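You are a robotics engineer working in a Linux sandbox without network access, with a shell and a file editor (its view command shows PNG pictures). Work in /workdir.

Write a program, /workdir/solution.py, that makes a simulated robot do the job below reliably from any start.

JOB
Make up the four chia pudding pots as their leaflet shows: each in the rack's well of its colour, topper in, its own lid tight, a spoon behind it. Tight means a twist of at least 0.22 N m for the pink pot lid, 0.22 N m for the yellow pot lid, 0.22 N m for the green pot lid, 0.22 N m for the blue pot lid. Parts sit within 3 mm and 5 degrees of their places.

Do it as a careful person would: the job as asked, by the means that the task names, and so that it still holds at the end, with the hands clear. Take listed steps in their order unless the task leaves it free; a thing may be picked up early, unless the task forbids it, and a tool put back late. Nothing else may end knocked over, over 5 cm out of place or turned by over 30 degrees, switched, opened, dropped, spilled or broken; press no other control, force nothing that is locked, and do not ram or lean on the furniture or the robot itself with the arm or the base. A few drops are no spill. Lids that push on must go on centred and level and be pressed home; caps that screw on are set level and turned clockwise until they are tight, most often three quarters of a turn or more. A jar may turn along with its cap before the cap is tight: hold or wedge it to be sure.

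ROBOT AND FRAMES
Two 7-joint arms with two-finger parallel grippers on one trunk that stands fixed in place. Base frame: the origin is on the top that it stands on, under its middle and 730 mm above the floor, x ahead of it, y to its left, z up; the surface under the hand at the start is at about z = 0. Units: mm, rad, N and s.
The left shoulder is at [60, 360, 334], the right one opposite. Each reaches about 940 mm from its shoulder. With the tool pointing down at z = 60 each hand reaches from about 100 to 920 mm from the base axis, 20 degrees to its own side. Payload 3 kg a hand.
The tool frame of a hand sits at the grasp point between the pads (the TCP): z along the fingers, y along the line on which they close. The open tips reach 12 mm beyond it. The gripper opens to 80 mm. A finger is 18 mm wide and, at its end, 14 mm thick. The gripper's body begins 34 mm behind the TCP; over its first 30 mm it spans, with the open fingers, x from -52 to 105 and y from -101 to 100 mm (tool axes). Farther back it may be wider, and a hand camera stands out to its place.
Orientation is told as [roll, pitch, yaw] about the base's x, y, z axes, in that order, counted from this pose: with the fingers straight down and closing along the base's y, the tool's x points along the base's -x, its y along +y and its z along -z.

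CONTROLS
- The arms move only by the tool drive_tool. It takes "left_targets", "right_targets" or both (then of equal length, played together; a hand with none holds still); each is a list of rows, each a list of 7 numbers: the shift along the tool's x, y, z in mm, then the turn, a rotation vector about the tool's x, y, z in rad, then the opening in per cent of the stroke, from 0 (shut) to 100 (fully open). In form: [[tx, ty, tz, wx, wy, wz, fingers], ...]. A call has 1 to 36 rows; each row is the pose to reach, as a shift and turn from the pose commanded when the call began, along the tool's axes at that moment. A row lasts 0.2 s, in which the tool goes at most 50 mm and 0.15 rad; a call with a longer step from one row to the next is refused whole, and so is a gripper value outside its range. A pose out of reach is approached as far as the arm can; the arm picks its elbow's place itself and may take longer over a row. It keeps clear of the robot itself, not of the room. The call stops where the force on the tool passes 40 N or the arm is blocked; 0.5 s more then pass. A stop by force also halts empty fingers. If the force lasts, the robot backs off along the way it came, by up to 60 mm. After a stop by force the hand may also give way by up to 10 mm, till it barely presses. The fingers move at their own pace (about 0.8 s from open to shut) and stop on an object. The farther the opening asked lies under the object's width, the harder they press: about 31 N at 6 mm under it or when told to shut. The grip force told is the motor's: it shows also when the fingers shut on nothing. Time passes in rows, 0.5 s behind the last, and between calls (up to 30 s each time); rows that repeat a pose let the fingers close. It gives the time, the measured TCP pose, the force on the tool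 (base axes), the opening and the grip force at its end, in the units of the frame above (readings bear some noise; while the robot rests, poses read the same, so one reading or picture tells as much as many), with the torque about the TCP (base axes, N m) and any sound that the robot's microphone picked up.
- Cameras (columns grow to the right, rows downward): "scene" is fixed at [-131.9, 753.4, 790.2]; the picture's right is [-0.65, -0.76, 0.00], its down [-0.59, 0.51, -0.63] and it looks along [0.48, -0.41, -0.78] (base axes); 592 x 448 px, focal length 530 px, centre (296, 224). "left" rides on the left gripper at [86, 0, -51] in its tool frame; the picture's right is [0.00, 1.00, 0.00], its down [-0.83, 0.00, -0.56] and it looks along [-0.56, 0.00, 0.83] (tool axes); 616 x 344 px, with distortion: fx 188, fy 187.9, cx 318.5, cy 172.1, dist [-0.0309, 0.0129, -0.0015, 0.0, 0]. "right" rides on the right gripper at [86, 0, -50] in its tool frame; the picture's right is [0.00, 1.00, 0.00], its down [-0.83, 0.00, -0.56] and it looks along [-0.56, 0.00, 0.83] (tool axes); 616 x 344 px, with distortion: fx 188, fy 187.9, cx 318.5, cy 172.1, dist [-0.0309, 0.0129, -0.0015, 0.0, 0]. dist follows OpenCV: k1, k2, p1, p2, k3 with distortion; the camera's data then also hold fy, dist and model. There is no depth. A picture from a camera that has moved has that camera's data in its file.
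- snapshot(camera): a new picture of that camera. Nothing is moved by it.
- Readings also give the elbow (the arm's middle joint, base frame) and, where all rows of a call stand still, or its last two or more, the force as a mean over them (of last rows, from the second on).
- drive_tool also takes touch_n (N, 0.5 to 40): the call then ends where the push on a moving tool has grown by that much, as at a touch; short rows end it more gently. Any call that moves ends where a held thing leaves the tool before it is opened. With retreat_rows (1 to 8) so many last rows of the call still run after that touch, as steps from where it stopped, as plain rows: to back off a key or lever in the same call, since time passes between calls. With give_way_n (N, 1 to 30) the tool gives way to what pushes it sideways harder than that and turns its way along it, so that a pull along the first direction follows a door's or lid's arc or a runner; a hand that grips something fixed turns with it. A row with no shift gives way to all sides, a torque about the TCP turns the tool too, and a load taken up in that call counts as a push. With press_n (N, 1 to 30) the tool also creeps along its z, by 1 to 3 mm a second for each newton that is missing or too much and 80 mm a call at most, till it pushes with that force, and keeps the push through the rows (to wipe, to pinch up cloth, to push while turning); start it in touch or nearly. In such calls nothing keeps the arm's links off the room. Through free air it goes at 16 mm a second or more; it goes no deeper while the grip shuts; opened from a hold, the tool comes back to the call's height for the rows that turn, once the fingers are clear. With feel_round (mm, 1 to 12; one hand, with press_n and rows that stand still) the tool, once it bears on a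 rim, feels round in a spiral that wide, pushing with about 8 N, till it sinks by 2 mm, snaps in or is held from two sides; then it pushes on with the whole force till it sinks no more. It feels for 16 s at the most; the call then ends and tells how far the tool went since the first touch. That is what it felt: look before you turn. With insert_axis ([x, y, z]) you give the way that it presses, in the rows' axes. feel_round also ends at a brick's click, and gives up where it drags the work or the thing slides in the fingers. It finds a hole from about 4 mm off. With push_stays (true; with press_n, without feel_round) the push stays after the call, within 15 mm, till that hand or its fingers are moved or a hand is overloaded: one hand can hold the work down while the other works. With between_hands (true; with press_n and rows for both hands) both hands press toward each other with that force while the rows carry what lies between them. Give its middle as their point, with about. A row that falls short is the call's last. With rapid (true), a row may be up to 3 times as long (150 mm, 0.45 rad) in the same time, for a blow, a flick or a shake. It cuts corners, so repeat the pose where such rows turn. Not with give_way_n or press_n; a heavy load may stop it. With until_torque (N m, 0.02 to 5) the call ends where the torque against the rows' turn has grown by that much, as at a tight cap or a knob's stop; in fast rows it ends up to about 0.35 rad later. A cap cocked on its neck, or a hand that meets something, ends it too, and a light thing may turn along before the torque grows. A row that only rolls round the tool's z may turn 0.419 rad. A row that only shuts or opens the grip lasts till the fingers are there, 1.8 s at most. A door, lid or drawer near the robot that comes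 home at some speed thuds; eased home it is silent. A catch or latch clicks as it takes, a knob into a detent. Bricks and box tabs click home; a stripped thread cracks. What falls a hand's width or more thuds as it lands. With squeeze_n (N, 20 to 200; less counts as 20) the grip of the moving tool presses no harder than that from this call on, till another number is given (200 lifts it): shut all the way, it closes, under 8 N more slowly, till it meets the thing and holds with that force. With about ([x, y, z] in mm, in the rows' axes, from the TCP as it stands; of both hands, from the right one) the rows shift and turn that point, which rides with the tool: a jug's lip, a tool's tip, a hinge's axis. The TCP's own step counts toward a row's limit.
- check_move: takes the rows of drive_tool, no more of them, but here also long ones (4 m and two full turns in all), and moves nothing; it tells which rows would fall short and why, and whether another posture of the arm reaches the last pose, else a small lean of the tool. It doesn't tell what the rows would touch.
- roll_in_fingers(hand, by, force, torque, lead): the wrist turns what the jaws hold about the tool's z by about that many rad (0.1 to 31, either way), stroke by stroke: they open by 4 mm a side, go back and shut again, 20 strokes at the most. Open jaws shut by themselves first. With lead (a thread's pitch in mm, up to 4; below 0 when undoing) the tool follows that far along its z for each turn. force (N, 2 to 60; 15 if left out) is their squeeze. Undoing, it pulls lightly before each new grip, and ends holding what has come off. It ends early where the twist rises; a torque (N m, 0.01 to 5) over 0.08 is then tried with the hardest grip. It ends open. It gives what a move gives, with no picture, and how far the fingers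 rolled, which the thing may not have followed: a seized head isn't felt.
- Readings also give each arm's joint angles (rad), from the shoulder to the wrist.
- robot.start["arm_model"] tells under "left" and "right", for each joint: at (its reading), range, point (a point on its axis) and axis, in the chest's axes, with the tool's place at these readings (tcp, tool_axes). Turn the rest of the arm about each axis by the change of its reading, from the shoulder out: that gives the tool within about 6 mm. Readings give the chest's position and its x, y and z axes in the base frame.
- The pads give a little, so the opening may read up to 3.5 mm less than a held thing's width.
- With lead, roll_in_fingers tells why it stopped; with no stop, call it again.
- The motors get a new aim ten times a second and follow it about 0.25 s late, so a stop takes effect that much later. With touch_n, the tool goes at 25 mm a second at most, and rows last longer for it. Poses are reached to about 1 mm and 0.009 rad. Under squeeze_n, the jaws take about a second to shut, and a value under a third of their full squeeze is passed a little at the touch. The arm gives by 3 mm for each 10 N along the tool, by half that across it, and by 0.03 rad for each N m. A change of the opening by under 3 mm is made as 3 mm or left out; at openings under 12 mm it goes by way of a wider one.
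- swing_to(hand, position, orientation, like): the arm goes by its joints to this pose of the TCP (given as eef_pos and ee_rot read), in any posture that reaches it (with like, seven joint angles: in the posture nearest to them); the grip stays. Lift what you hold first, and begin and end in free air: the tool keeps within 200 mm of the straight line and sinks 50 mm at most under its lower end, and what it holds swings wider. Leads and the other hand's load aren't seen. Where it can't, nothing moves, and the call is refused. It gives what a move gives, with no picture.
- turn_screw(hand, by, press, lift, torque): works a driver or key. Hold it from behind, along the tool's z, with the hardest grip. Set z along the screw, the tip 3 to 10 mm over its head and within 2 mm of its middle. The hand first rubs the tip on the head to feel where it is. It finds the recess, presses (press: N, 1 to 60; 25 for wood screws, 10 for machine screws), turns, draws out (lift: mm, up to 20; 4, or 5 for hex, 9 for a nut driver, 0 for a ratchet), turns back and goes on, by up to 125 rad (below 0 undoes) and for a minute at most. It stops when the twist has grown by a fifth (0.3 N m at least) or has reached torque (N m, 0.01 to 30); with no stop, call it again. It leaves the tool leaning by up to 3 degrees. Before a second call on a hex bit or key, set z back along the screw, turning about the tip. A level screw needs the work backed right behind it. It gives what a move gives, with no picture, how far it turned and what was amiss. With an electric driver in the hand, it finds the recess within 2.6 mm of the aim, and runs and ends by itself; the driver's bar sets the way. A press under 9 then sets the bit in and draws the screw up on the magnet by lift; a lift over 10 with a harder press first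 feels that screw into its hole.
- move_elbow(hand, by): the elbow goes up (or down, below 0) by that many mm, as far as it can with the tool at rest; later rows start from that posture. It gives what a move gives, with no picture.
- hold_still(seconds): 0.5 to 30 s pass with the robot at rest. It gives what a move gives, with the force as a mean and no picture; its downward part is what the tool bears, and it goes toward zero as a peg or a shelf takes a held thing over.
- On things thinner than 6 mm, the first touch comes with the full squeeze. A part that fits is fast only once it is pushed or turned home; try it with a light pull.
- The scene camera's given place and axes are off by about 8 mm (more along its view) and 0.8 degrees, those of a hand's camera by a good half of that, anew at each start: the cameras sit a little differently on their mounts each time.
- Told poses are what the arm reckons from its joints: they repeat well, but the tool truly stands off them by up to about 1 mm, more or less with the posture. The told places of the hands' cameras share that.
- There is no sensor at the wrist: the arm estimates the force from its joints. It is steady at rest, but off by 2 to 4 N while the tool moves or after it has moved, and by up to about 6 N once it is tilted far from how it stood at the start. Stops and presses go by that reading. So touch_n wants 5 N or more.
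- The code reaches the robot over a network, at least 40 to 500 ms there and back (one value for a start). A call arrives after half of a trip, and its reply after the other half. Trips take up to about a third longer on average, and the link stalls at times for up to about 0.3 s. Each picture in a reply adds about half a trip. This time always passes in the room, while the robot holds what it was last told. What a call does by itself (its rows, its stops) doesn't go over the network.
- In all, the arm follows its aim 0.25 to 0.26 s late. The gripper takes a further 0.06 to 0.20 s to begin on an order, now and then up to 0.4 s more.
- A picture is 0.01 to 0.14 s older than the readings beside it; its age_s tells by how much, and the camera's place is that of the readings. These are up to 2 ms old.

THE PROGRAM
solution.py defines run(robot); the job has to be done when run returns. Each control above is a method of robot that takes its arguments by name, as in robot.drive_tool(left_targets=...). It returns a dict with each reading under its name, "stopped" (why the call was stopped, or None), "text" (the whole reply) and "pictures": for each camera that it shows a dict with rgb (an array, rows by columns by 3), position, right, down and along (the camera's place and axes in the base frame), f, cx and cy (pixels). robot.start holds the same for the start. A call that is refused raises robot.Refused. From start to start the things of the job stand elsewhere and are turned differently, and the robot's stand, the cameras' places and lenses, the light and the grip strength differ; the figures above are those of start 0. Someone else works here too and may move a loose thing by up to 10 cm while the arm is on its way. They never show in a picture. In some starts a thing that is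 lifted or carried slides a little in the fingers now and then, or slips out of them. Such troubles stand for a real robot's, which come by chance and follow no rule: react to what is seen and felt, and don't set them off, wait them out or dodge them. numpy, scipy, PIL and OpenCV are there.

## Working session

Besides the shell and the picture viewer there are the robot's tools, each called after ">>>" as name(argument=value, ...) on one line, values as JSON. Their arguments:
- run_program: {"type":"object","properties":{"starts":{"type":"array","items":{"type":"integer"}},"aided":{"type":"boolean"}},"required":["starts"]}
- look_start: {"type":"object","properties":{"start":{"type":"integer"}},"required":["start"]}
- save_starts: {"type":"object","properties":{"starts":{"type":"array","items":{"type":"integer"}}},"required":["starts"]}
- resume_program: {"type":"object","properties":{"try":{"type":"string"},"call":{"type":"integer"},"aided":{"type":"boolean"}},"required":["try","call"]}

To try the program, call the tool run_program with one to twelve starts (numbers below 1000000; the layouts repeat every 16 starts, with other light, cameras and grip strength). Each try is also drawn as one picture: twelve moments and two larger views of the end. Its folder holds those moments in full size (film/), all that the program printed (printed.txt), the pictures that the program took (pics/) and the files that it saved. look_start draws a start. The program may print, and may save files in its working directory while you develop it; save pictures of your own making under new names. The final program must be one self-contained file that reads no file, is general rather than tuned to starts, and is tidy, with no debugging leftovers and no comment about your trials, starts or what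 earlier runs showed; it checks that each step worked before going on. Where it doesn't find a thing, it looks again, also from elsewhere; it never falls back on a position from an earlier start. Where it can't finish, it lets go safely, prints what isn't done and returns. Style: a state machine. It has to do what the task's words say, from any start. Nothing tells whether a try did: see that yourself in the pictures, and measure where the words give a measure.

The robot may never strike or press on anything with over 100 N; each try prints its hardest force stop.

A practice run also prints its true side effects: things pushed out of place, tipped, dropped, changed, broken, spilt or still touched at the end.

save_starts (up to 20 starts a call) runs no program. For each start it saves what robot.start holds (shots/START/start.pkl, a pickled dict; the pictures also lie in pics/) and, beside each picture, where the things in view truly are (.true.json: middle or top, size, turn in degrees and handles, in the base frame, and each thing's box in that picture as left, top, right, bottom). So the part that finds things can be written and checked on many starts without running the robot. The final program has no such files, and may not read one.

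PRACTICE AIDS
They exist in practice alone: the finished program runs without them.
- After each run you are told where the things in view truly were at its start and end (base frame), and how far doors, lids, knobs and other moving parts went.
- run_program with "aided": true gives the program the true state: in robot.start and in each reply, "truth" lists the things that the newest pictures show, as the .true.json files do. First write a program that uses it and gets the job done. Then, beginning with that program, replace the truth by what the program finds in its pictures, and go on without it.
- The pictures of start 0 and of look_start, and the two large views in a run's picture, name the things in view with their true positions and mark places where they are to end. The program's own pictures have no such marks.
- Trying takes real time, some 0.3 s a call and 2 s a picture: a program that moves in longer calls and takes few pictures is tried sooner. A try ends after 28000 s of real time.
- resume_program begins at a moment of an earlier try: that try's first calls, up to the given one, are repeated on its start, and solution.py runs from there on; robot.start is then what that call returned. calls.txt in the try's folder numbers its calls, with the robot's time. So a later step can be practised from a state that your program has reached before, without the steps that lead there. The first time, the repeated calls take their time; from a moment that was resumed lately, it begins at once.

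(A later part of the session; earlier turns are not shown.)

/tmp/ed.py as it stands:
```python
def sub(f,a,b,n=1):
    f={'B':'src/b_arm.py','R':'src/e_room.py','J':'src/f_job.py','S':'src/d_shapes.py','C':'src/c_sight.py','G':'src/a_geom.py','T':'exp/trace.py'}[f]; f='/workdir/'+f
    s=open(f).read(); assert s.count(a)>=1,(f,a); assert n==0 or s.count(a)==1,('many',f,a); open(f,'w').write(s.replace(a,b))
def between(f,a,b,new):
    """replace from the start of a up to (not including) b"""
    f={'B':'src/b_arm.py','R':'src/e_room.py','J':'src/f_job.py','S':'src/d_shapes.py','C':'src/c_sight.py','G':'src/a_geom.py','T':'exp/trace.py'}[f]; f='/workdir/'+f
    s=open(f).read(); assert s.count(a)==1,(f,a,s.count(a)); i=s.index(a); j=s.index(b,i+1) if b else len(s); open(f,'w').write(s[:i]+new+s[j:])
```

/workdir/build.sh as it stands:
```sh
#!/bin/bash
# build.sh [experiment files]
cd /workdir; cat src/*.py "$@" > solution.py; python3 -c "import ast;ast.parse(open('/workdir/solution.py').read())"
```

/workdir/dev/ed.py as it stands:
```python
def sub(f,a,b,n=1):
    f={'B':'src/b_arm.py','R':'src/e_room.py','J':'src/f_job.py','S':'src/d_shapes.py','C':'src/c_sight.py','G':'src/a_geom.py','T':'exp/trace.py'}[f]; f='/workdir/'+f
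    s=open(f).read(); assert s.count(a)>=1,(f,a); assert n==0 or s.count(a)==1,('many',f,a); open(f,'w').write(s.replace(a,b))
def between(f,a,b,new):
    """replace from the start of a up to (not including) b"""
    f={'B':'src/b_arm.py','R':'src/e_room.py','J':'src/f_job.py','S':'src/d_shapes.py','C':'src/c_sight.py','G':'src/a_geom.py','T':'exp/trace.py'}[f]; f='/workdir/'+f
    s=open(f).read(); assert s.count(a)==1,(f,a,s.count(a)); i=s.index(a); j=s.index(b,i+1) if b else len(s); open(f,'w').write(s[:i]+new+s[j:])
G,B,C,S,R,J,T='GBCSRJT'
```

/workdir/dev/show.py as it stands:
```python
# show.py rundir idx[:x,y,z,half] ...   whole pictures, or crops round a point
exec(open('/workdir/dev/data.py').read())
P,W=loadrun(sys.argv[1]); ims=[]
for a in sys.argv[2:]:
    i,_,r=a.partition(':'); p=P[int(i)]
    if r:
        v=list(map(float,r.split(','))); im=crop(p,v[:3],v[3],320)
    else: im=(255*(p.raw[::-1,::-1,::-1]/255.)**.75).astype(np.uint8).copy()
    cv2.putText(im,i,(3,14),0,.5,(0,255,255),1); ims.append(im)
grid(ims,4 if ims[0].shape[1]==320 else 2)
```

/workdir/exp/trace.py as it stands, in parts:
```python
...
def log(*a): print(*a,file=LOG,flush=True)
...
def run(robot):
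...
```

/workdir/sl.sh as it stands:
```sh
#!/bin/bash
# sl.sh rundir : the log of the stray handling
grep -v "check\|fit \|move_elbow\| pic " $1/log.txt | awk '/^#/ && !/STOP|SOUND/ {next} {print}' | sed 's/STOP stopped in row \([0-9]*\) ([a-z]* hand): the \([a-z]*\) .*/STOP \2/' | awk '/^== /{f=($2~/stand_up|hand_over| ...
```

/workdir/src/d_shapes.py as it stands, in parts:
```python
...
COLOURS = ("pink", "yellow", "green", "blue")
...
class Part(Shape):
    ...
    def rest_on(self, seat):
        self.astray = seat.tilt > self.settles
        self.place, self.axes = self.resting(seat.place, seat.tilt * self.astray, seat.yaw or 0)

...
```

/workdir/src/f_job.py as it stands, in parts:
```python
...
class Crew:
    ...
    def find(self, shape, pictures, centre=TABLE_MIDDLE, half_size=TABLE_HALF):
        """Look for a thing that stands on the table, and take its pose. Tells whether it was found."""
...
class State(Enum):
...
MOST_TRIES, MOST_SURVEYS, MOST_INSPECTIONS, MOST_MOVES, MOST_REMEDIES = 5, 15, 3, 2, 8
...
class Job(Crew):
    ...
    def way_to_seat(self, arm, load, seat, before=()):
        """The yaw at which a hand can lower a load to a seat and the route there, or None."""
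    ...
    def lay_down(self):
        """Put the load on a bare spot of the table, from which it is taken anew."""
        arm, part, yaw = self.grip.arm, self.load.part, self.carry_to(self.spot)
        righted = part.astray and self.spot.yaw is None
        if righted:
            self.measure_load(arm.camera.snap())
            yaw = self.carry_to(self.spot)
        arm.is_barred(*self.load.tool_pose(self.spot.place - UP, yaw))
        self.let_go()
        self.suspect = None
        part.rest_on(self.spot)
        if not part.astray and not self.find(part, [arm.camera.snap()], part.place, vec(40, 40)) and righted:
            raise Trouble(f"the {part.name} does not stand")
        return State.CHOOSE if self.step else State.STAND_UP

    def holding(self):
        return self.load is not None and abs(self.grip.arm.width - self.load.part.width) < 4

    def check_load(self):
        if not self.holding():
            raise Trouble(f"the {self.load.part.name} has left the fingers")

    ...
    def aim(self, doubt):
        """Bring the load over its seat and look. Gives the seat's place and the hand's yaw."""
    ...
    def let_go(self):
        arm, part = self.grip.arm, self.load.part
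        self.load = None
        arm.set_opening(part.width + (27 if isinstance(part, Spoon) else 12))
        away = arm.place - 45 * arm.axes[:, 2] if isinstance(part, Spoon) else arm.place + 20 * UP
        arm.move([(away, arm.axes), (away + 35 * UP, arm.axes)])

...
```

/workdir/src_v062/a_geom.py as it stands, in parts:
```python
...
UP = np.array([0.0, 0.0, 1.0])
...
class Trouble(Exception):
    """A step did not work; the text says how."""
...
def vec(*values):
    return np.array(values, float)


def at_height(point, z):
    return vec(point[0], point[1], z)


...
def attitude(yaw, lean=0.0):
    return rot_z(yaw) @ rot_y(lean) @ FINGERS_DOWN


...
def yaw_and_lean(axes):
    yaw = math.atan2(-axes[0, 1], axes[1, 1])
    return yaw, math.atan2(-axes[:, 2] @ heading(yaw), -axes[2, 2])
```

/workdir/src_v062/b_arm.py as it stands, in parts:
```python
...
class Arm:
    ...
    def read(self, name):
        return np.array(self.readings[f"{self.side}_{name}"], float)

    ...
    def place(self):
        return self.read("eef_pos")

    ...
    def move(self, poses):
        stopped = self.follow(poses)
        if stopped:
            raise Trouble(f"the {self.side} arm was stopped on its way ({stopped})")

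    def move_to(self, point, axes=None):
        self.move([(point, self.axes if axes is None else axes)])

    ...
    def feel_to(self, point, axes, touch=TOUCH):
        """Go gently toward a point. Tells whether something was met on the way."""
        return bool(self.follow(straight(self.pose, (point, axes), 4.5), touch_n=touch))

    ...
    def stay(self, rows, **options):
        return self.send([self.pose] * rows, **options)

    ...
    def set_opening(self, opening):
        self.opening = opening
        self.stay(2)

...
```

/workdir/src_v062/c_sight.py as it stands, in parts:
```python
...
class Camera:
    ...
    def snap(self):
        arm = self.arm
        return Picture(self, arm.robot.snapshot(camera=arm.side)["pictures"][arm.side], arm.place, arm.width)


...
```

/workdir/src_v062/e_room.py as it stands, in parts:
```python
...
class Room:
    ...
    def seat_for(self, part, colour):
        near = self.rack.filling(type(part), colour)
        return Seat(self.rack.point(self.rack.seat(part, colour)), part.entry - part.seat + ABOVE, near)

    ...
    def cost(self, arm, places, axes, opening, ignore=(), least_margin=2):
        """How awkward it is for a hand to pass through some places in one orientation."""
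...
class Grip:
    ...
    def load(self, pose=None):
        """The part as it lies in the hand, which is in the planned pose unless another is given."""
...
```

View /workdir/v/a.png

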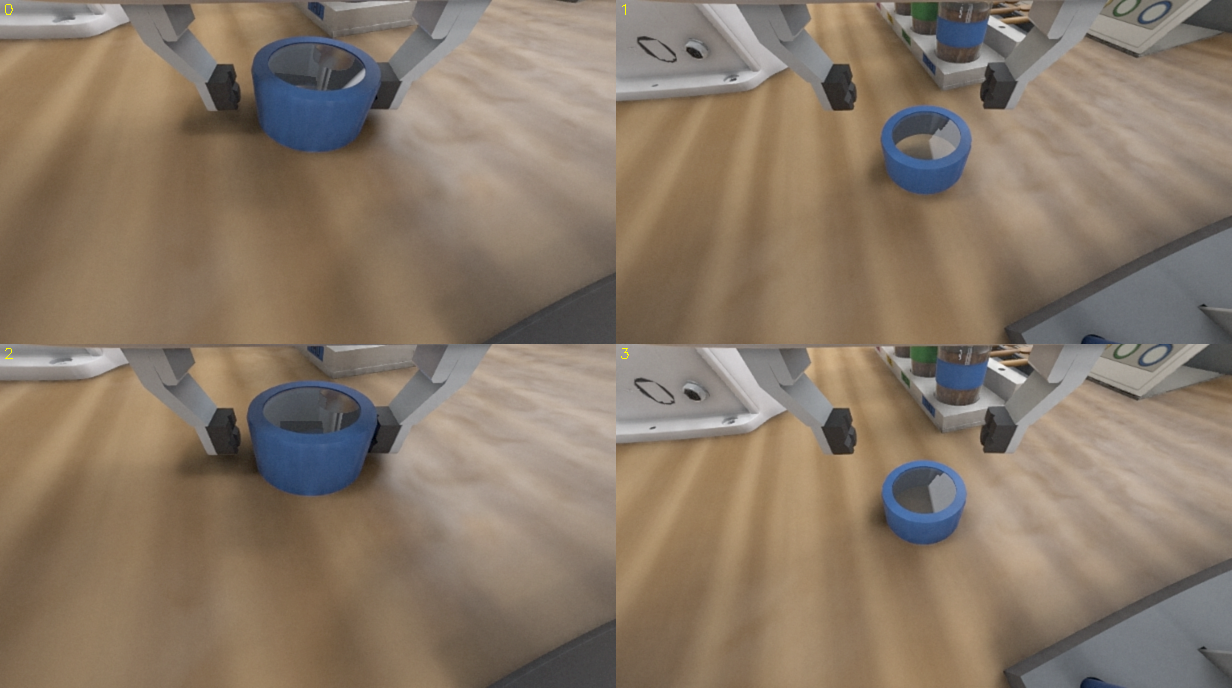

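```bash
cd /workdir && cat > /tmp/e1.py <<'EOF'
exec(open('/workdir/dev/ed.py').read())
between(J,'''        self.let_go()
        self.suspect = None
        part.rest_on(self.spot)
''','''    def holding(self):''','''        down, axes = arm.pose
        self.let_go()
        self.suspect = None
        part.rest_on(self.spot)
        if not part.astray and not self.sees_standing(part):
            self.wipe_off(down, axes)
            if not self.sees_standing(part) and righted:
                raise Trouble(f"the {part.name} does not stand")
        return State.CHOOSE if self.step else State.STAND_UP

    def sees_standing(self, part):
        return self.find(part, [self.worker.camera.snap()], part.place, vec(40, 40))

    def wipe_off(self, down, axes):
        """Dip the open hand to the table, in case the part that it has let go there clings to a finger."""
        up = self.worker.place
        self.worker.feel_to(down - 4 * UP, axes, 12)
        self.worker.move_to(up)

''')
EOF
python3 /tmp/e1.py
cat > exp/inj.py <<'EOF'
KINDS=(Pot,Topper,Lid)
def experiment(job):
    rng=np.random.default_rng(int(abs(job.arms['left'].place[0]*1000+job.arms['right'].robot.start['pictures']['scene']['position'][0]*777)))
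    colour=COLOURS[rng.integers(4)]; log('COLOUR',colour)
    for s in job.steps:
        if s.colour!=colour or s.stage>2 or s.state is State.TIGHTEN: s.tries=MOST_TRIES
    done=set(); aim=Job.aim
    Job.make_room=lambda self: State.CHOOSE
    Job.inspect=lambda self: State.FINISH
    def new(self,doubt):
        part=self.load.part; arm=self.grip.arm
        if type(part) in KINDS and type(part) not in done:
            done.add(type(part))
            way=self.way_to_seat(arm,self.load,self.room.seat_for(part,self.step.colour))[1]
            k=rng.integers(1,max(2,int(len(way)*.8))); arm.move(way[:k+1])
            yaw,lean=yaw_and_lean(arm.axes); p=at_height(arm.place,max(arm.place[2],170))
            for d in rng.permutation([-.9,-.7,.7,.9]):
                a=attitude(yaw,lean+d)
                if self.room.cost(arm,[p],a,80,[part])<30: arm.move_to(p,a); break
            log('DROP',part.name,arm.place,round(math.degrees(d)))
            arm.set_opening(80); arm.stay(5); arm.set_opening(0); arm.move_to(arm.place,attitude(yaw,lean))
            self.check_load()
        return aim(self,doubt)
    Job.aim=new
    job.run()
    log('RESULT',[(s.text,s.done) for s in job.steps if s.colour==colour and s.stage<3 and s.state is State.FETCH])
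EOF
./build.sh exp/trace.py exp/inj.py
```

```text
(no output)
```

>>> run_program(starts=[1001,1002,1003,1004,1005,1006])

```text
start 1001: the program ran to its end; ended at 882 s after 285 calls; force stops 0; side effects: none; picture: runs/066_start1001/film.png
truly, at the start (base frame, mm): white pot rack middle [323.0, 350.0, 20.0], turned -90.0 degrees; pink pudding pot middle [393.0, 56.0, 39.0], turned -93.0 degrees; strawberry topper middle [95.0, 103.0, 13.0], turned -115.0 degrees; bamboo spoon middle [467.0, 411.0, 20.0], turned 90.0 degrees; yellow pudding pot middle [473.0, 572.0, 39.0], turned -122.0 degrees; granola topper middle [161.0, 510.0, 13.0], turned -113.0 degrees; bamboo spoon middle [467.0, 365.0, 20.0], turned 90.0 degrees; green pudding pot middle [327.0, 662.0, 39.0], turned -92.0 degrees; strawberry topper middle [321.0, 572.0, 13.0], turned -73.0 degrees; bamboo spoon middle [467.0, 319.0, 20.0], turned 90.0 degrees; blue pudding pot middle [492.0, 148.0, 39.0], turned -75.0 degrees; granola topper middle [332.0, 136.0, 13.0], turned -86.0 degrees; bamboo spoon middle [467.0, 273.0, 20.0], turned 90.0 degrees; pink pot lid middle [176.0, 628.0, 14.0], turned 97.0 degrees; yellow pot lid middle [184.0, 216.0, 14.0], turned -72.0 degrees; green pot lid middle [555.0, 43.0, 14.0], turned -69.0 degrees
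truly, at the end (base frame, mm): white pot rack middle [322.0, 350.0, 20.0], turned -90.0 degrees; pink pudding pot middle [393.0, 56.0, 39.0], turned -93.0 degrees; strawberry topper middle [95.0, 103.0, 13.0], turned -115.0 degrees; bamboo spoon middle [468.0, 412.0, 20.0], turned 91.0 degrees; yellow pudding pot middle [473.0, 572.0, 39.0], turned -122.0 degrees; granola topper middle [161.0, 510.0, 13.0], turned -113.0 degrees; bamboo spoon middle [469.0, 366.0, 20.0], turned 91.0 degrees; green pudding pot middle [327.0, 662.0, 39.0], turned -92.0 degrees; strawberry topper middle [321.0, 572.0, 13.0], turned -73.0 degrees; bamboo spoon middle [469.0, 320.0, 20.0], turned 91.0 degrees; blue pudding pot middle [414.0, 213.0, 27.0], turned -153.0 degrees; granola topper middle [332.0, 136.0, 13.0], turned -86.0 degrees; bamboo spoon middle [470.0, 275.0, 20.0], turned 91.0 degrees; pink pot lid middle [176.0, 628.0, 14.0], turned 97.0 degrees; yellow pot lid middle [184.0, 216.0, 14.0], turned -72.0 degrees; green pot lid middle [555.0, 43.0, 14.0], turned -69.0 degrees
blue pot in its well: the blue pot has left the fingers
blue pot in its well: the part has not been found
blue pot in its well: the part has not been found
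blue pot in its well: the part has not been found
blue pot in its well: the part has not been found
Not done: pink pot in its well; topper in the pink pot; pink lid on; pink lid tight; spoon behind the pink pot; spoon facing the pink pot; yellow pot in its well; topper in the yellow pot; yellow lid on; yellow lid tight; spoon behind the yellow pot; spoon facing the yellow pot; green pot in its well; topper in the green pot; green lid on; green lid tight; spoon behind the green pot; spoon facing the green pot; blue pot in its well; topper in the blue pot; blue lid on; blue lid tight; spoon behind the blue pot; spoon facing the blue pot

start 1002: the program ran to its end; ended at 2680 s after 965 calls; force stops 1, the hardest at 40 N; side effects: none; picture: runs/066_start1002/film.png
truly, at the start (base frame, mm): white pot rack middle [323.0, 350.0, 20.0], turned -90.0 degrees; pink pudding pot middle [345.0, 40.0, 39.0], turned -95.0 degrees; bamboo spoon middle [468.0, 425.0, 20.0], turned 86.0 degrees; yellow pudding pot middle [500.0, 567.0, 39.0], turned -99.0 degrees; granola topper middle [174.0, 485.0, 13.0], turned -77.0 degrees; bamboo spoon middle [466.0, 379.0, 20.0], turned 86.0 degrees; green pudding pot middle [365.0, 651.0, 39.0], turned -70.0 degrees; strawberry topper middle [232.0, 578.0, 13.0], turned -88.0 degrees; bamboo spoon middle [463.0, 333.0, 20.0], turned 86.0 degrees; blue pudding pot middle [462.0, 134.0, 39.0], turned -60.0 degrees; granola topper middle [362.0, 118.0, 13.0], turned -88.0 degrees; bamboo spoon middle [460.0, 287.0, 20.0], turned 86.0 degrees; pink pot lid middle [118.0, 635.0, 14.0], turned -112.0 degrees; green pot lid middle [554.0, 29.0, 14.0], turned -93.0 degrees; blue pot lid middle [469.0, 659.0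, 14.0], turned 104.0 degrees; silver pole middle [413.0, -60.0, 80.0], turned -90.0 degrees
truly, at the end (base frame, mm): white pot rack middle [323.0, 350.0, 20.0], turned -90.0 degrees; pink pudding pot middle [345.0, 40.0, 39.0], turned -95.0 degrees; strawberry topper middle [308.0, 306.0, 84.0], turned 170.0 degrees; bamboo spoon middle [513.0, 400.0, 20.0], turned 65.0 degrees; yellow pudding pot middle [500.0, 567.0, 39.0], turned -99.0 degrees; granola topper middle [174.0, 485.0, 13.0], turned -77.0 degrees; bamboo spoon middle [500.0, 355.0, 20.0], turned 65.0 degrees; green pudding pot middle [308.0, 306.0, 45.0], turned -175.0 degrees; strawberry topper middle [157.0, 340.0, 13.0], turned -30.0 degrees; bamboo spoon middle [485.0, 311.0, 20.0], turned 65.0 degrees; blue pudding pot middle [462.0, 134.0, 39.0], turned -60.0 degrees; granola topper middle [362.0, 118.0, 13.0], turned -88.0 degrees; bamboo spoon middle [469.0, 268.0, 20.0], turned 65.0 degrees; pink pot lid middle [118.0, 635.0, 14.0], turned -112.0 degrees; yellow pot lid middle [127.0, 205.0, 14.0], turned -118.0 degrees; green pot lid middle [210.0, 90.0, 14.0], turned 176.0 degrees
green pot in its well: the green pot has left the fingers
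Looking round: the fingers closed to 57 mm instead of on the green pot
Looking round: the green pot does not stand
topper in the green pot: the strawberry topper has left the fingers
Looking round: the strawberry topper is not where it was
Looking round: the strawberry topper is not where it was
Looking round: the left arm was stopped on its way (stopped in row 23 (left hand): the arm was blocked (hand on something outside); the commanded pose is now the measured one)
Looking round: the strawberry topper is not where it was
Looking round: the strawberry topper is not where it was
Looking round: the fingers met something beside the strawberry topper
Looking round: the strawberry topper is not where it was
Looking round: the left arm was stopped on its way (stopped in row 31 (left hand): the force on the tool passed its limit at 40 N (the readings are from after the stop); the commanded pose is now the measured one)
green lid on: the green lid has left the fingers
green lid on: the green lid is not where it was
Looking round: the green lid is not where it was
Not done: pink pot in its well; topper in the pink pot; pink lid on; pink lid tight; spoon behind the pink pot; spoon facing the pink pot; yellow pot in its well; topper in the yellow pot; yellow lid on; yellow lid tight; spoon behind the yellow pot; spoon facing the yellow pot; green lid on; green lid tight; spoon behind the green pot; spoon facing the green pot; blue pot in its well; topper in the blue pot; blue lid on; blue lid tight; spoon behind the blue pot; spoon facing the blue pot

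start 1003: the program ran to its end; ended at 1095 s after 419 calls; force stops 0; side effects: none; picture: runs/066_start1003/film.png
truly, at the start (base frame, mm): white pot rack middle [323.0, 50.0, 20.0], turned -90.0 degrees; pink pudding pot middle [399.0, -269.0, 39.0], turned -103.0 degrees; strawberry topper middle [299.0, -242.0, 13.0], turned -85.0 degrees; bamboo spoon middle [452.0, 131.0, 20.0], turned 91.0 degrees; yellow pudding pot middle [483.0, 208.0, 39.0], turned -77.0 degrees; granola topper middle [214.0, 127.0, 13.0], turned -107.0 degrees; bamboo spoon middle [453.0, 85.0, 20.0], turned 91.0 degrees; green pudding pot middle [306.0, 354.0, 39.0], turned 125.0 degrees; strawberry topper middle [370.0, 268.0, 13.0], turned -77.0 degrees; bamboo spoon middle [454.0, 39.0, 20.0], turned 91.0 degrees; blue pudding pot middle [441.0, -111.0, 39.0], turned -83.0 degrees; granola topper middle [336.0, -167.0, 13.0], turned -87.0 degrees; bamboo spoon middle [454.0, -7.0, 20.0], turned 91.0 degrees; pink pot lid middle [180.0, 259.0, 14.0], turned 25.0 degrees; yellow pot lid middle [185.0, -93.0, 14.0], turned -70.0 degrees; green pot lid middle [482.0, -194.0, 14.0], turned -88.0 degrees
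truly, at the end (base frame, mm): white pot rack middle [322.0, 52.0, 20.0], turned -90.0 degrees; pink pudding pot middle [399.0, -269.0, 39.0], turned -103.0 degrees; strawberry topper middle [299.0, -242.0, 13.0], turned -85.0 degrees; bamboo spoon middle [452.0, 131.0, 20.0], turned 91.0 degrees; yellow pudding pot middle [308.0, 95.0, 45.0], turned 134.0 degrees; granola topper middle [308.0, 95.0, 84.0], turned -94.0 degrees; bamboo spoon middle [453.0, 85.0, 20.0], turned 91.0 degrees; green pudding pot middle [306.0, 354.0, 39.0], turned 125.0 degrees; strawberry topper middle [370.0, 268.0, 13.0], turned -77.0 degrees; bamboo spoon middle [454.0, 39.0, 20.0], turned 91.0 degrees; blue pudding pot middle [441.0, -111.0, 39.0], turned -83.0 degrees; granola topper middle [309.0, 12.0, 20.0], turned -7.0 degrees; bamboo spoon middle [454.0, -7.0, 20.0], turned 91.0 degrees; pink pot lid middle [180.0, 259.0, 14.0], turned 25.0 degrees; yellow pot lid middle [308.0, 95.0, 91.0], turned 165.0 degrees; green pot lid middle [482.0, -194.0, 14.0], turned -88.0 degrees
yellow pot in its well: the yellow pot has left the fingers
Looking round: the yellow pot does not stand
topper in the yellow pot: the granola topper has left the fingers
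yellow lid on: the yellow lid has left the fingers
Not done: pink pot in its well; topper in the pink pot; pink lid on; pink lid tight; spoon behind the pink pot; spoon facing the pink pot; yellow lid tight; spoon behind the yellow pot; spoon facing the yellow pot; green pot in its well; topper in the green pot; green lid on; green lid tight; spoon behind the green pot; spoon facing the green pot; blue pot in its well; topper in the blue pot; blue lid on; blue lid tight; spoon behind the blue pot; spoon facing the blue pot

start 1004: the program ran to its end; ended at 2075 s after 882 calls; force stops 1, the hardest at 44 N; side effects: none; picture: runs/066_start1004/film.png
truly, at the start (base frame, mm): white pot rack middle [336.0, 51.0, 20.0], turned -90.0 degrees; pink pudding pot middle [381.0, -257.0, 39.0], turned -86.0 degrees; strawberry topper middle [133.0, -224.0, 13.0], turned -61.0 degrees; bamboo spoon middle [471.0, 119.0, 20.0], turned 90.0 degrees; yellow pudding pot middle [483.0, 253.0, 39.0], turned -95.0 degrees; granola topper middle [184.0, 194.0, 13.0], turned -105.0 degrees; bamboo spoon middle [471.0, 73.0, 20.0], turned 90.0 degrees; green pudding pot middle [347.0, 352.0, 39.0], turned -102.0 degrees; strawberry topper middle [329.0, 271.0, 13.0], turned -79.0 degrees; bamboo spoon middle [471.0, 27.0, 20.0], turned 90.0 degrees; blue pudding pot middle [462.0, -135.0, 39.0], turned -97.0 degrees; granola topper middle [319.0, -165.0, 13.0], turned -95.0 degrees; bamboo spoon middle [471.0, -19.0, 20.0], turned 90.0 degrees; pink pot lid middle [193.0, 352.0, 14.0], turned -54.0 degrees; yellow pot lid middle [206.0, -96.0, 14.0], turned 174.0 degrees; green pot lid middle [504.0, -256.0, 14.0], turned -96.0 degrees
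truly, at the end (base frame, mm): white pot rack middle [338.0, 49.0, 20.0], turned -90.0 degrees; pink pudding pot middle [428.0, -215.0, 39.0], turned 164.0 degrees; strawberry topper middle [428.0, -216.0, 78.0], turned 45.0 degrees; bamboo spoon middle [471.0, 119.0, 20.0], turned 90.0 degrees; yellow pudding pot middle [483.0, 253.0, 39.0], turned -95.0 degrees; granola topper middle [184.0, 194.0, 13.0], turned -105.0 degrees; bamboo spoon middle [471.0, 73.0, 20.0], turned 90.0 degrees; green pudding pot middle [181.0, 60.0, 39.0], turned -172.0 degrees; strawberry topper middle [391.0, 361.0, 13.0], turned -23.0 degrees; bamboo spoon middle [471.0, 27.0, 20.0], turned 90.0 degrees; blue pudding pot middle [475.0, -246.0, 39.0], turned -59.0 degrees; granola topper middle [293.0, -208.0, 13.0], turned -77.0 degrees; bamboo spoon middle [471.0, -19.0, 20.0], turned 90.0 degrees; pink pot lid middle [319.0, 180.0, 34.0], turned 170.0 degrees; yellow pot lid middle [206.0, -96.0, 14.0], turned 174.0 degrees; green pot lid middle [521.0, -277.0, 14.0], turned -88.0 degrees
pink pot in its well: the pink pot has left the fingers
Looking round: the pink pot does not stand
topper in the pink pot: the strawberry topper has left the fingers
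pink lid on: the pink lid has left the fingers
Looking round: the left arm was stopped on its way (stopped in row 29 (left hand): the force on the tool passed its limit at 44 N (the readings are from after the stop); the commanded pose is now the measured one)
Looking round: the blue pot is not where it was
pink lid on: the part has not been found
pink lid on: the part has not been found
Not done: pink lid on; pink lid tight; spoon behind the pink pot; spoon facing the pink pot; yellow pot in its well; topper in the yellow pot; yellow lid on; yellow lid tight; spoon behind the yellow pot; spoon facing the yellow pot; green pot in its well; topper in the green pot; green lid on; green lid tight; spoon behind the green pot; spoon facing the green pot; blue pot in its well; topper in the blue pot; blue lid on; blue lid tight; spoon behind the blue pot; spoon facing the blue pot

start 1005: the program ran to its end; ended at 1667 s after 589 calls; force stops 0; side effects: none; picture: runs/066_start1005/film.png
truly, at the start (base frame, mm): white pot rack middle [334.0, 347.0, 20.0], turned -90.0 degrees; pink pudding pot middle [330.0, 36.0, 39.0], turned -97.0 degrees; strawberry topper middle [119.0, 66.0, 13.0], turned -91.0 degrees; bamboo spoon middle [470.0, 419.0, 20.0], turned 90.0 degrees; yellow pudding pot middle [457.0, 559.0, 39.0], turned -106.0 degrees; bamboo spoon middle [470.0, 373.0, 20.0], turned 90.0 degrees; green pudding pot middle [365.0, 673.0, 39.0], turned -68.0 degrees; strawberry topper middle [363.0, 576.0, 13.0], turned 120.0 degrees; bamboo spoon middle [470.0, 327.0, 20.0], turned 90.0 degrees; blue pudding pot middle [488.0, 185.0, 39.0], turned -116.0 degrees; granola topper middle [397.0, 117.0, 13.0], turned -175.0 degrees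; bamboo spoon middle [470.0, 281.0, 20.0], turned 90.0 degrees; pink pot lid middle [217.0, 541.0, 14.0], turned -28.0 degrees; yellow pot lid middle [185.0, 162.0, 14.0], turned -79.0 degrees; green pot lid middle [498.0, 11.0, 14.0], turned 98.0 degrees; blue pot lid middle [544.0, 618.0, 14.0], turned -95.0 degrees
truly, at the end (base frame, mm): white pot rack middle [335.0, 344.0, 20.0], turned -91.0 degrees; pink pudding pot middle [329.0, 36.0, 39.0], turned -97.0 degrees; strawberry topper middle [119.0, 66.0, 13.0], turned -91.0 degrees; bamboo spoon middle [470.0, 419.0, 20.0], turned 90.0 degrees; yellow pudding pot middle [321.0, 387.0, 45.0], turned 8.0 degrees; granola topper middle [115.0, 484.0, 13.0], turned -83.0 degrees; bamboo spoon middle [470.0, 373.0, 20.0], turned 90.0 degrees; green pudding pot middle [365.0, 673.0, 39.0], turned -68.0 degrees; strawberry topper middle [363.0, 576.0, 13.0], turned 120.0 degrees; bamboo spoon middle [470.0, 327.0, 20.0], turned 90.0 degrees; blue pudding pot middle [489.0, 185.0, 39.0], turned -116.0 degrees; granola topper middle [388.0, 20.0, 13.0], turned 46.0 degrees; bamboo spoon middle [470.0, 281.0, 20.0], turned 90.0 degrees; pink pot lid middle [217.0, 541.0, 14.0], turned -28.0 degrees; yellow pot lid middle [185.0, 162.0, 14.0], turned -79.0 degrees; green pot lid middle [498.0, 11.0, 14.0], turned 98.0 degrees
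yellow pot in its well: the yellow pot has left the fingers
Looking round: the yellow pot is not where it was
topper in the yellow pot: the granola topper has left the fingers
topper in the yellow pot: the granola topper does not go in
topper in the yellow pot: the granola topper does not go in
topper in the yellow pot: the granola topper does not go in
topper in the yellow pot: the granola topper does not go in
Not done: pink pot in its well; topper in the pink pot; pink lid on; pink lid tight; spoon behind the pink pot; spoon facing the pink pot; topper in the yellow pot; yellow lid on; yellow lid tight; spoon behind the yellow pot; spoon facing the yellow pot; green pot in its well; topper in the green pot; green lid on; green lid tight; spoon behind the green pot; spoon facing the green pot; blue pot in its well; topper in the blue pot; blue lid on; blue lid tight; spoon behind the blue pot; spoon facing the blue pot

start 1006: the program ran to its end; ended at 1213 s after 462 calls; force stops 0; side effects: none; picture: runs/066_start1006/film.png
truly, at the start (base frame, mm): white pot rack middle [323.0, 350.0, 20.0], turned -90.0 degrees; pink pudding pot middle [331.0, 32.0, 39.0], turned -91.0 degrees; strawberry topper middle [149.0, 45.0, 13.0], turned -81.0 degrees; bamboo spoon middle [456.0, 421.0, 20.0], turned 91.0 degrees; yellow pudding pot middle [464.0, 571.0, 39.0], turned -64.0 degrees; granola topper middle [180.0, 489.0, 13.0], turned -67.0 degrees; bamboo spoon middle [457.0, 375.0, 20.0], turned 91.0 degrees; green pudding pot middle [368.0, 661.0, 39.0], turned -68.0 degrees; strawberry topper middle [209.0, 572.0, 13.0], turned -88.0 degrees; bamboo spoon middle [458.0, 329.0, 20.0], turned 91.0 degrees; blue pudding pot middle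 [457.0, 195.0, 39.0], turned -102.0 degrees; granola topper middle [330.0, 110.0, 13.0], turned -73.0 degrees; bamboo spoon middle [458.0, 283.0, 20.0], turned 91.0 degrees; pink pot lid middle [141.0, 664.0, 14.0], turned -64.0 degrees; yellow pot lid middle [137.0, 177.0, 14.0], turned -104.0 degrees; green pot lid middle [524.0, 76.0, 14.0], turned -30.0 degrees
truly, at the end (base frame, mm): white pot rack middle [321.0, 350.0, 20.0], turned -91.0 degrees; pink pudding pot middle [331.0, 32.0, 39.0], turned -91.0 degrees; strawberry topper middle [149.0, 45.0, 13.0], turned -81.0 degrees; bamboo spoon middle [464.0, 421.0, 20.0], turned 91.0 degrees; yellow pudding pot middle [464.0, 571.0, 39.0], turned -64.0 degrees; granola topper middle [180.0, 489.0, 13.0], turned -67.0 degrees; bamboo spoon middle [457.0, 375.0, 20.0], turned 91.0 degrees; green pudding pot middle [368.0, 661.0, 39.0], turned -68.0 degrees; strawberry topper middle [209.0, 572.0, 13.0], turned -88.0 degrees; bamboo spoon middle [458.0, 329.0, 20.0], turned 91.0 degrees; blue pudding pot middle [304.0, 221.0, 45.0], turned -42.0 degrees; granola topper middle [304.0, 221.0, 84.0], turned -58.0 degrees; bamboo spoon middle [458.0, 283.0, 20.0], turned 91.0 degrees; pink pot lid middle [141.0, 664.0, 14.0], turned -64.0 degrees; yellow pot lid middle [137.0, 177.0, 14.0], turned -104.0 degrees; green pot lid middle [524.0, 76.0, 14.0], turned -30.0 degrees
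blue pot in its well: the blue pot has left the fingers
Looking round: the blue pot does not stand
topper in the blue pot: the granola topper has left the fingers
blue lid on: the blue lid has left the fingers
Not done: pink pot in its well; topper in the pink pot; pink lid on; pink lid tight; spoon behind the pink pot; spoon facing the pink pot; yellow pot in its well; topper in the yellow pot; yellow lid on; yellow lid tight; spoon behind the yellow pot; spoon facing the yellow pot; green pot in its well; topper in the green pot; green lid on; green lid tight; spoon behind the green pot; spoon facing the green pot; blue lid tight; spoon behind the blue pot; spoon facing the blue pot
```

```bash
cd /workdir; for s in 1001 1003 1006 1005; do echo "=== $s"; W=165 ./sl.sh runs/066_start$s | grep -v "Not done\|look_at\|left the fingers" | head -22; done
```

```text
=== 1001
STATE 44
DROP blue pot [430.2 175.1 170.4] 40
   find_astray True [('blue pot', array([413.2, 211.7,  27. ]), 92, 117)]
   find_astray True [('blue pot', array([413. , 213.5,  26.9]), 90, 117)]
STATE 111
!! blue pot in its well: the part has not been found
   find_astray True [('blue pot', array([412.7, 212.5,  27.3]), 91, 117)]
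   find_astray True [('blue pot', array([413.1, 213.5,  25.6]), 90, 117)]
STATE 153
!! blue pot in its well: the part has not been found
   find_astray True [('blue pot', array([412.7, 212.2,  27.5]), 92, 117)]
   find_astray True [('blue pot', array([413. , 213.2,  26.3]), 90, 117)]
STATE 196
!! blue pot in its well: the part has not been found
   find_astray True [('blue pot', array([413.1, 212.1,  27.7]), 93, 117)]
   find_astray True [('blue pot', array([413.3, 213.2,  25.6]), 90, 117)]
STATE 239
!! blue pot in its well: the part has not been found
   find_astray True [('blue pot', array([412.2, 213.3,  28.3]), 90, 117)]
   find_astray True [('blue pot', array([412.6, 213.3,  26.8]), 90, 117)]
STATE 281
=== 1003
STATE 48
DROP yellow pot [338.5 119.4 170. ] 52
   find_astray True [('yellow pot', array([304.3, 108.6,  44. ]), 69, 98)]
   find_astray True [('yellow pot', array([304.3, 109. ,  44.7]), 69, 98)]
   approach left yellow pot [309.4  72.9  30.8] cost 37 yaw 278 lean 0 hold 60.0+8 tilt 0
== lay_down 
   measure_load [-56.7  -0.7  28.9] lean 69.1
#138 l8 t369 [155.3  26.1  64.7] [-39.7  69.3] F [ 1.1 -4.6  3.2] Mz -0.15 w53.5 touch_n=7.0 [1.  0.6 0.1 2.1 0.3 1.6 0.2] STOP force
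!! Looking round: the yellow pot does not stand
STATE 167
DROP granola topper [331.    0.2 170.9] 40
   find_astray True [('granola topper', array([308.6,  10. ,  27. ]), 6, 125)]
   find_astray True [('granola topper', array([310.4,  12.1,  23.3]), 39, -152)]
STATE 259
DROP yellow lid [226.9 -21.5 170. ] 52
   find_astray True [('yellow lid', array([210. , -46.8,  15.3]), 178, -170)]
   find_astray True [('yellow lid', array([210. , -46.8,  15.3]), 178, -170), ('granola topper', array([307.3,   9.8,  23.9]), 7, 101)]
   find_astray True [('yellow lid', array([209.7, -46.6,  14. ]), 180, 165), ('granola topper', array([307.3,   9.8,  23.9]), 7, 101)]
   approach right yellow lid [209.8 -46.6  27.7] cost 1 yaw 405 lean 0 hold 7.5+0 tilt 0
== hand_over 
   measure_load [-0.3 -0.1 -6.8] lean -90.2
== lay_down 
=== 1006
STATE 47
DROP blue pot [429.7 198.4 170.3] -40
   find_astray True [('blue pot', array([411.4, 214.5,  27.3]), 92, 179)]
   find_astray True [('blue pot', array([410.4, 214.7,  27.6]), 90, 178)]
   approach left blue pot [449.4 213.6  27.6] cost 27 yaw 358 lean -12 hold 60.0+0 tilt -10
== lay_down 
   measure_load [-58.7   0.   13. ] lean 67.8
#140 l8 t388 [416.6 122.   64.7] [-29.8  67.9] F [ 0.9 -2.9 -2.3] Mz -0.55 w53.4 touch_n=7.0 [0.5 0.8 0.1 1.7 0.  1.8 0.1] STOP force
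!! Looking round: the blue pot does not stand
STATE 169
DROP granola topper [316.4 200.2 170. ] 40
   find_astray True [('granola topper', array([184.2, 219.9,  12.4]), 177, 129)]
   find_astray True [('granola topper', array([184.9, 220.2,  12.3]), 177, -140)]
   approach right granola topper [185.4 220.7  25.1] cost 38 yaw 10 lean 24 hold 5.5+0 tilt 0
== hand_over 
   measure_load [ 1.6  0.3 -4.9] lean -69.3
== lay_down 
#296 l8 t814 [449.8 179.5  27.7] [-40.1   0.4] F [ 1.3 -0.2  2.3] Mz -0.04 w50.7 touch_n=7.0 STOP force
#297 l2 t815 [449.9 179.7  27.7] [-40.1   0.4] F [ 0.2 -0.7  0.8] Mz -0.04 w50.7 touch_n=7.0 STOP force
#298 l2 t816 [450.1 179.4  27.8] [-40.1   0.3] F [-0.3 -1.5  2.2] Mz 0.04 w50.7 touch_n=7.0 STOP force
STATE 301
DROP blue lid [400.1 419.6 170. ] -40
=== 1005
STATE 42
DROP yellow pot [355.  417.7 170.3] 40
   find_astray True [('yellow pot', array([329.8, 392.9,  56.6]), 148, -167)]
   find_astray True [('yellow pot', array([329.6, 393. ,  54.7]), 148, -164)]
   approach left yellow pot [349.3 398.5  87.8] cost 6 yaw 16 lean 16 hold 18.0+0 tilt 0
!! Looking round: the yellow pot is not where it was
   find_astray True [('yellow pot', array([329.5, 393.2,  55.9]), 148, -167)]
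   find_astray True [('yellow pot', array([329.8, 392.8,  54.3]), 148, -164)]
   approach left yellow pot [349.6 398.5  87.3] cost 41 yaw 36 lean 40 hold 18.0+0 tilt 0
== hand_over 
   measure_load [  3.1   1.8 -19.1] lean -79.8
== lay_down 
STATE 209
DROP granola topper [402.7 187.7 170.2] -52
STATE 282
!! topper in the yellow pot: the granola topper does not go in
#333 l9 t898 [113.7 486.1  28.7] [70.1 50.8] F [ 0.6 -2.4  0.5] Mz -0.12 w50.4 touch_n=7.0 STOP force
STATE 355
!! topper in the yellow pot: the granola topper does not go in
#408 l9 t1128 [113.9 485.4  28.6] [70.  47.9] F [ 1.8 -2.3  0.2] Mz -0.19 w50.4 touch_n=7.0 STOP force
STATE 428
!! topper in the yellow pot: the granola topper does not go in
```

```bash
cd /workdir && grep -n " pic \|^== \|DROP" runs/066_start1005/log.txt | awk -F: '{printf "%s; ",$2}' | sed 's/#[0-9]* pic /p/g' | cut -c1-900; python3 dev/show.py runs/066_start1005 24:330,393,55,60 25:330,393,55,60 26:330,393,55,60 44:321,387,50,70
```

```text
== look_round ; p0; p1; p2; p3; p4; p5; p6; p7; p8; p9; == stand_up ; == fetch yellow pot in its well; p10; == insert yellow pot in its well; DROP yellow pot [355.  417.7 170.3] 40; == release yellow pot in its well; == check yellow pot in its well; p11; p12; == look_round yellow pot in its well; p13; p14; p15; p16; p17; p18; p19; p20; == stand_up yellow pot in its well; p21; p22; p23; == release ; == check ; == look_round ; p24; p25; p26; p27; p28; p29; p30; p31; == stand_up ; p32; p33; p34; == hand_over ; p35; == lay_down ; p36; == stand_up ; == fetch yellow pot in its well; p37; == insert yellow pot in its well; p38; p39; == fetch topper in the yellow pot; p40; == insert topper in the yellow pot; DROP granola topper [402.7 187.7 170.2] -52; == release topper in the yellow pot; == check topper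 in the yellow pot; p41; p42; == look_round topper in the yellow pot; p43; p44; p45; p46; == s
```

View /workdir/v/a.png

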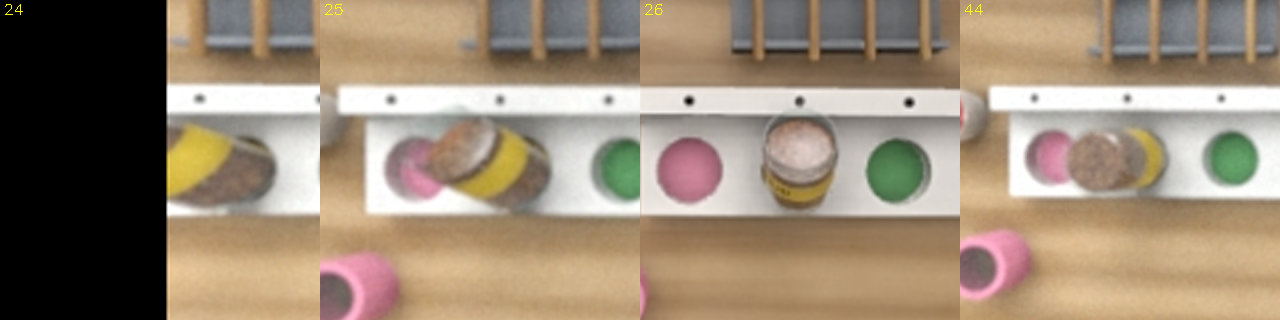

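```bash
cd /workdir && for s in 1002 1004; do echo "=== $s"; W=150 ./sl.sh runs/066_start$s | grep -v "Not done\|look_at\|left the fingers\|STATE" | sed 's/array//g; s/strawberry/s./g' | head -48; done
```

```text
=== 1002
DROP green pot [395.9 476.1 170.6] 40
   find_astray True [('green pot', ([418.2, 610.6,  28. ]), 90, 7)]
   find_astray True [('green pot', ([418.8, 611.2,  26.6]), 90, 7)]
   approach left green pot [380.1 606.6  26.4] cost 58 yaw 197 lean -12 hold 39.0+8 tilt -10
!! Looking round: the fingers closed to 57 mm instead of on the green pot
   find_astray True [('green pot', ([418.7, 607.9,  27.3]), 90, 6)]
   find_astray True [('green pot', ([419.1, 608.4,  26.5]), 89, 7)]
   approach left green pot [380.4 603.5  25.9] cost 38 yaw 7 lean 0 hold 39.0+0 tilt 90
== lay_down 
#188 l8 t519 [299.7 630.6  26. ] [60.3  0.7] F [ 0.2 -2.4 -0.8] Mz 0.11 w53.3 touch_n=7.0 STOP force
   find_astray True [('green pot', ([298.3, 629.9,  26.8]), 90, 60)]
   approach left green pot [278.8 596.1  26.8] cost 12 yaw 240 lean -24 hold 60.0+0 tilt 0
== lay_down 
   measure_load [-54.5   0.2  24.1] lean 66.0
#214 l8 t586 [300.2 630.3  59.9] [80.  66.2] F [-0.7 -3.1  0.6] Mz -0.22 w53.3 touch_n=7.0 STOP force
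!! Looking round: the green pot does not stand
DROP s. topper [323.1 363.1 170.2] 40
   find_astray True [('s. topper', ([559.2, 446.3,  27. ]), 80, 3)]
   find_astray True [('s. topper', ([552. , 442.1,  25.8]), 129, 169)]
   approach left s. topper [561.8 440.3  33.8] cost 292 yaw 349 lean 32 hold 0.5+0 tilt 0
!! Looking round: the s. topper is not where it was
   find_astray True [('s. topper', ([658.6, 215.7,  91.6]), 52, -14)]
   find_astray True [('s. topper', ([702. , 253.5,  92.9]), 72, 12)]
   approach left s. topper [690.1 251.   88.9] cost 192 yaw 12 lean -35 hold 20.0+0 tilt 90
!! Looking round: the s. topper is not where it was
   find_astray True [('s. topper', ([659.2, 234.9, 104.8]), 119, 165)]
   find_astray True [('s. topper', ([701.1, 290.6, 104.9]), 132, -176)]
#453 l28 t1248 [700.7 336.1 343.1] [ 7.5 22.8] F [ 0.4  0.  -0.6] Mz 0.12 w79.9 STOP arm
!! Looking round: the left arm was stopped on its way (stopped in row 23 (left hand): the arm was blocked (hand on something outside); the commanded p
   find_astray True [('s. topper', ([645.8, 176.2, 101.3]), 80, 101)]
   find_astray True [('s. topper', ([617.5, 201.5,  69.6]), 126, 177)]
   approach left s. topper [627.8 201.1  77.2] cost 282 yaw 347 lean 32 hold 5.5+0 tilt 0
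!! Looking round: the s. topper is not where it was
   find_astray True [('s. topper', ([625.3, 204.5,  63.4]), 57, -1)]
   find_astray True [('s. topper', ([629.2, 203.3,  62.6]), 46, -3)]
   approach right s. topper [620.  203.9  53.7] cost 93 yaw 187 lean 48 hold 20.0+0 tilt -28
!! Looking round: the s. topper is not where it was
   find_astray True [('s. topper', ([614.5, 209. ,  78.8]), 54, -2)]
   find_astray True [('s. topper', ([627.8, 208.9,  62.7]), 52, -1)]
   approach left s. topper [617.8 209.1  54.8] cost 126 yaw -1 lean -12 hold 20.0+0 tilt 28
#621 l16 t1780 [631.1 210.  110.7] [ -1.3 -12.1] F [-0.9 -1.8  0.1] Mz 0.28 w69.8 touch_n=9 STOP force
#622 l5 t1781 [630.9 209.4 108.2] [ -1.3 -12.1] F [-1.3 -0.6 -0.9] Mz 0.30 w69.8 touch_n=9 STOP force
#623 l4 t1782 [631.7 209.7 108. ] [ -1.3 -12.1] F [-0.6 -1.1 -1. ] Mz 0.39 w69.8 touch_n=9 STOP force
!! Looking round: the fingers met something beside the s. topper
   find_astray True [('s. topper', ([632.7, 205.8,  58.5]), 55, 0)]
   find_astray True [('s. topper', ([632.9, 201.7,  62.9]), 46, -3)]
   approach right s. topper [623.7 202.3  54.1] cost 149 yaw 177 lean 48 hold 25.0+0 tilt -28
!! Looking round: the s. topper is not where it was
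=== 1004
DROP pink pot [ 330.6 -146.1  169.7] 40
   find_astray True [('pink pot', ([ 327.1, -105.8,   46.4]), 89, 124)]
   find_astray True [('pink pot', ([ 327. , -106.1,   47.4]), 90, 123)]
   approach left pink pot [ 348.6 -138.7   47.6] cost 42 yaw 313 lean -24 hold 60.0+0 tilt 0
== lay_down 
   measure_load [-55.3  -0.   24.4] lean 66.0
#135 l8 t330 [210.2  -0.2  63.4] [-50.2  66.2] F [ 1.9 -1.5  2.5] Mz 0.17 w54.0 touch_n=7.0 STOP force
#136 l2 t331 [210.3  -0.3  63. ] [-50.2  66.2] F [ 1.9 -1.   3.8] Mz 0.19 w54.0 touch_n=7.0 STOP force
#137 l2 t332 [210.2  -0.4  63. ] [-50.   66.2] F [ 1.7 -0.6  3.8] Mz 0.19 w54.0 touch_n=7.0 STOP force
!! Looking round: the pink pot does not stand
DROP s. topper [333.9 244.7 169.6] 52
DROP pink lid [286.7 315.6 170.4] 40
   find_astray True [('pink lid', ([289.5, 315.1,  28.7]), 150, -61)]
   find_astray True [('pink lid', ([289.8, 314.7,  26.3]), 151, -64)]
   approach left green pot [346.3 351.6   0. ] cost 5 yaw 0 lean 8 hold None+0 tilt 0
== lay_down 
   find_astray True [('pink lid', ([289.1, 315. ,  26.8]), 152, -63)]
   approach NONE
   approach left s. topper [316.3 266.    0. ] cost 18 yaw 310 lean 8 hold None+0 tilt 0
== lay_down 
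#434 l8 t895 [390.2 360.6  26.8] [0.2 7.6] F [ 0.9 -2.9  2.3] Mz 0.27 w50.3 touch_n=7.0 STOP force
   find_astray True [('pink lid', ([285.9, 323.4,  14.7]), 179, 2)]
   approach left pink lid [285.7 323.4  28.4] cost 9 yaw 2 lean 24 hold 7.5+0 tilt 0
== hand_over 
   measure_load [ 3.3  0.4 -6.3] lean -63.8
== lay_down 
#479 r8 t1006 [ 390.5 -240.2   17.7] [-70.2  -0. ] F [-2.6  0.3 -0.4] Mz 0.03 w58.5 touch_n=7.0 STOP force
   find_astray True [('pink lid', ([213.6, 387.9,  29.8]), 89, -116)]
   find_astray True [('pink lid', ([213.6, 389.4,  29.3]), 91, -115)]
   approach left pink lid [219.4 401.8  29.5] cost 49 yaw 65 lean 55 hold 20.0+0 tilt -90
== lay_down 
#577 l9 t1282 [329.6 293.5  42.9] [90.  56.5] F [-1.   1.7 -4.3] Mz 0.22 w57.7 touch_n=7.0 STOP force
#578 l5 t1284 [330.1 293.2  41.7] [90.  56.2] F [-1.   1.2 -3.6] Mz 0.09 w57.7 touch_n=7.0 STOP force
#579 l4 t1285 [329.8 293.4  40.9] [89.9 55.9] F [-1.8  0.  -4.5] Mz 0.23 w57.7 touch_n=7.0 STOP force
   find_astray True [('pink lid', ([330. , 299.5,  32. ]), 101, 89)]
   approach left pink lid [329.7 286.   34.7] cost 23 yaw 269 lean -35 hold 20.0+0 tilt -28
== lay_down 
#604 l29 t1335 [ 386.  -249.6   87.9] [29.8 38.5] F [-2.5 -0.3  0.3] Mz 0.09 w58.1 STOP force
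!! Looking round: the left arm was stopped on its way (stopped in row 29 (left hand): the force on the tool passed its limit at 44 N (the readings are
#609 l9 t1346 [330.8 306.4  30.6] [-91.2 -35.1] F [-0.6  0.1 -2.2] Mz 0.17 w57.7 touch_n=7.0 STOP force
   find_astray True [('blue pot', ([329.1, -81.4,  54.2]), 145, -124)]
   find_astray True [('pink lid', ([334. , 293.6,  31.1]), 91, -90), ('blue pot', ([329.1, -81.4,  54.2]), 145, -124)]
   find_astray False [('pink lid', ([334. , 293.6,  31.1]), 91, -90), ('blue pot', ([329.1, -81.4,  54.2]), 145, -124)]
!! Looking round: the blue pot is not where it was
   find_astray True [('pink lid', ([334.5, 293.2,  33.1]), 90, 88)]
   find_astray True [('pink lid', ([334.1, 293.8,  30. ]), 90, 89)]
   approach left pink lid [333.7 280.1  29.9] cost 18 yaw 269 lean -35 hold 20.0+0 tilt -28
== lay_down 
```

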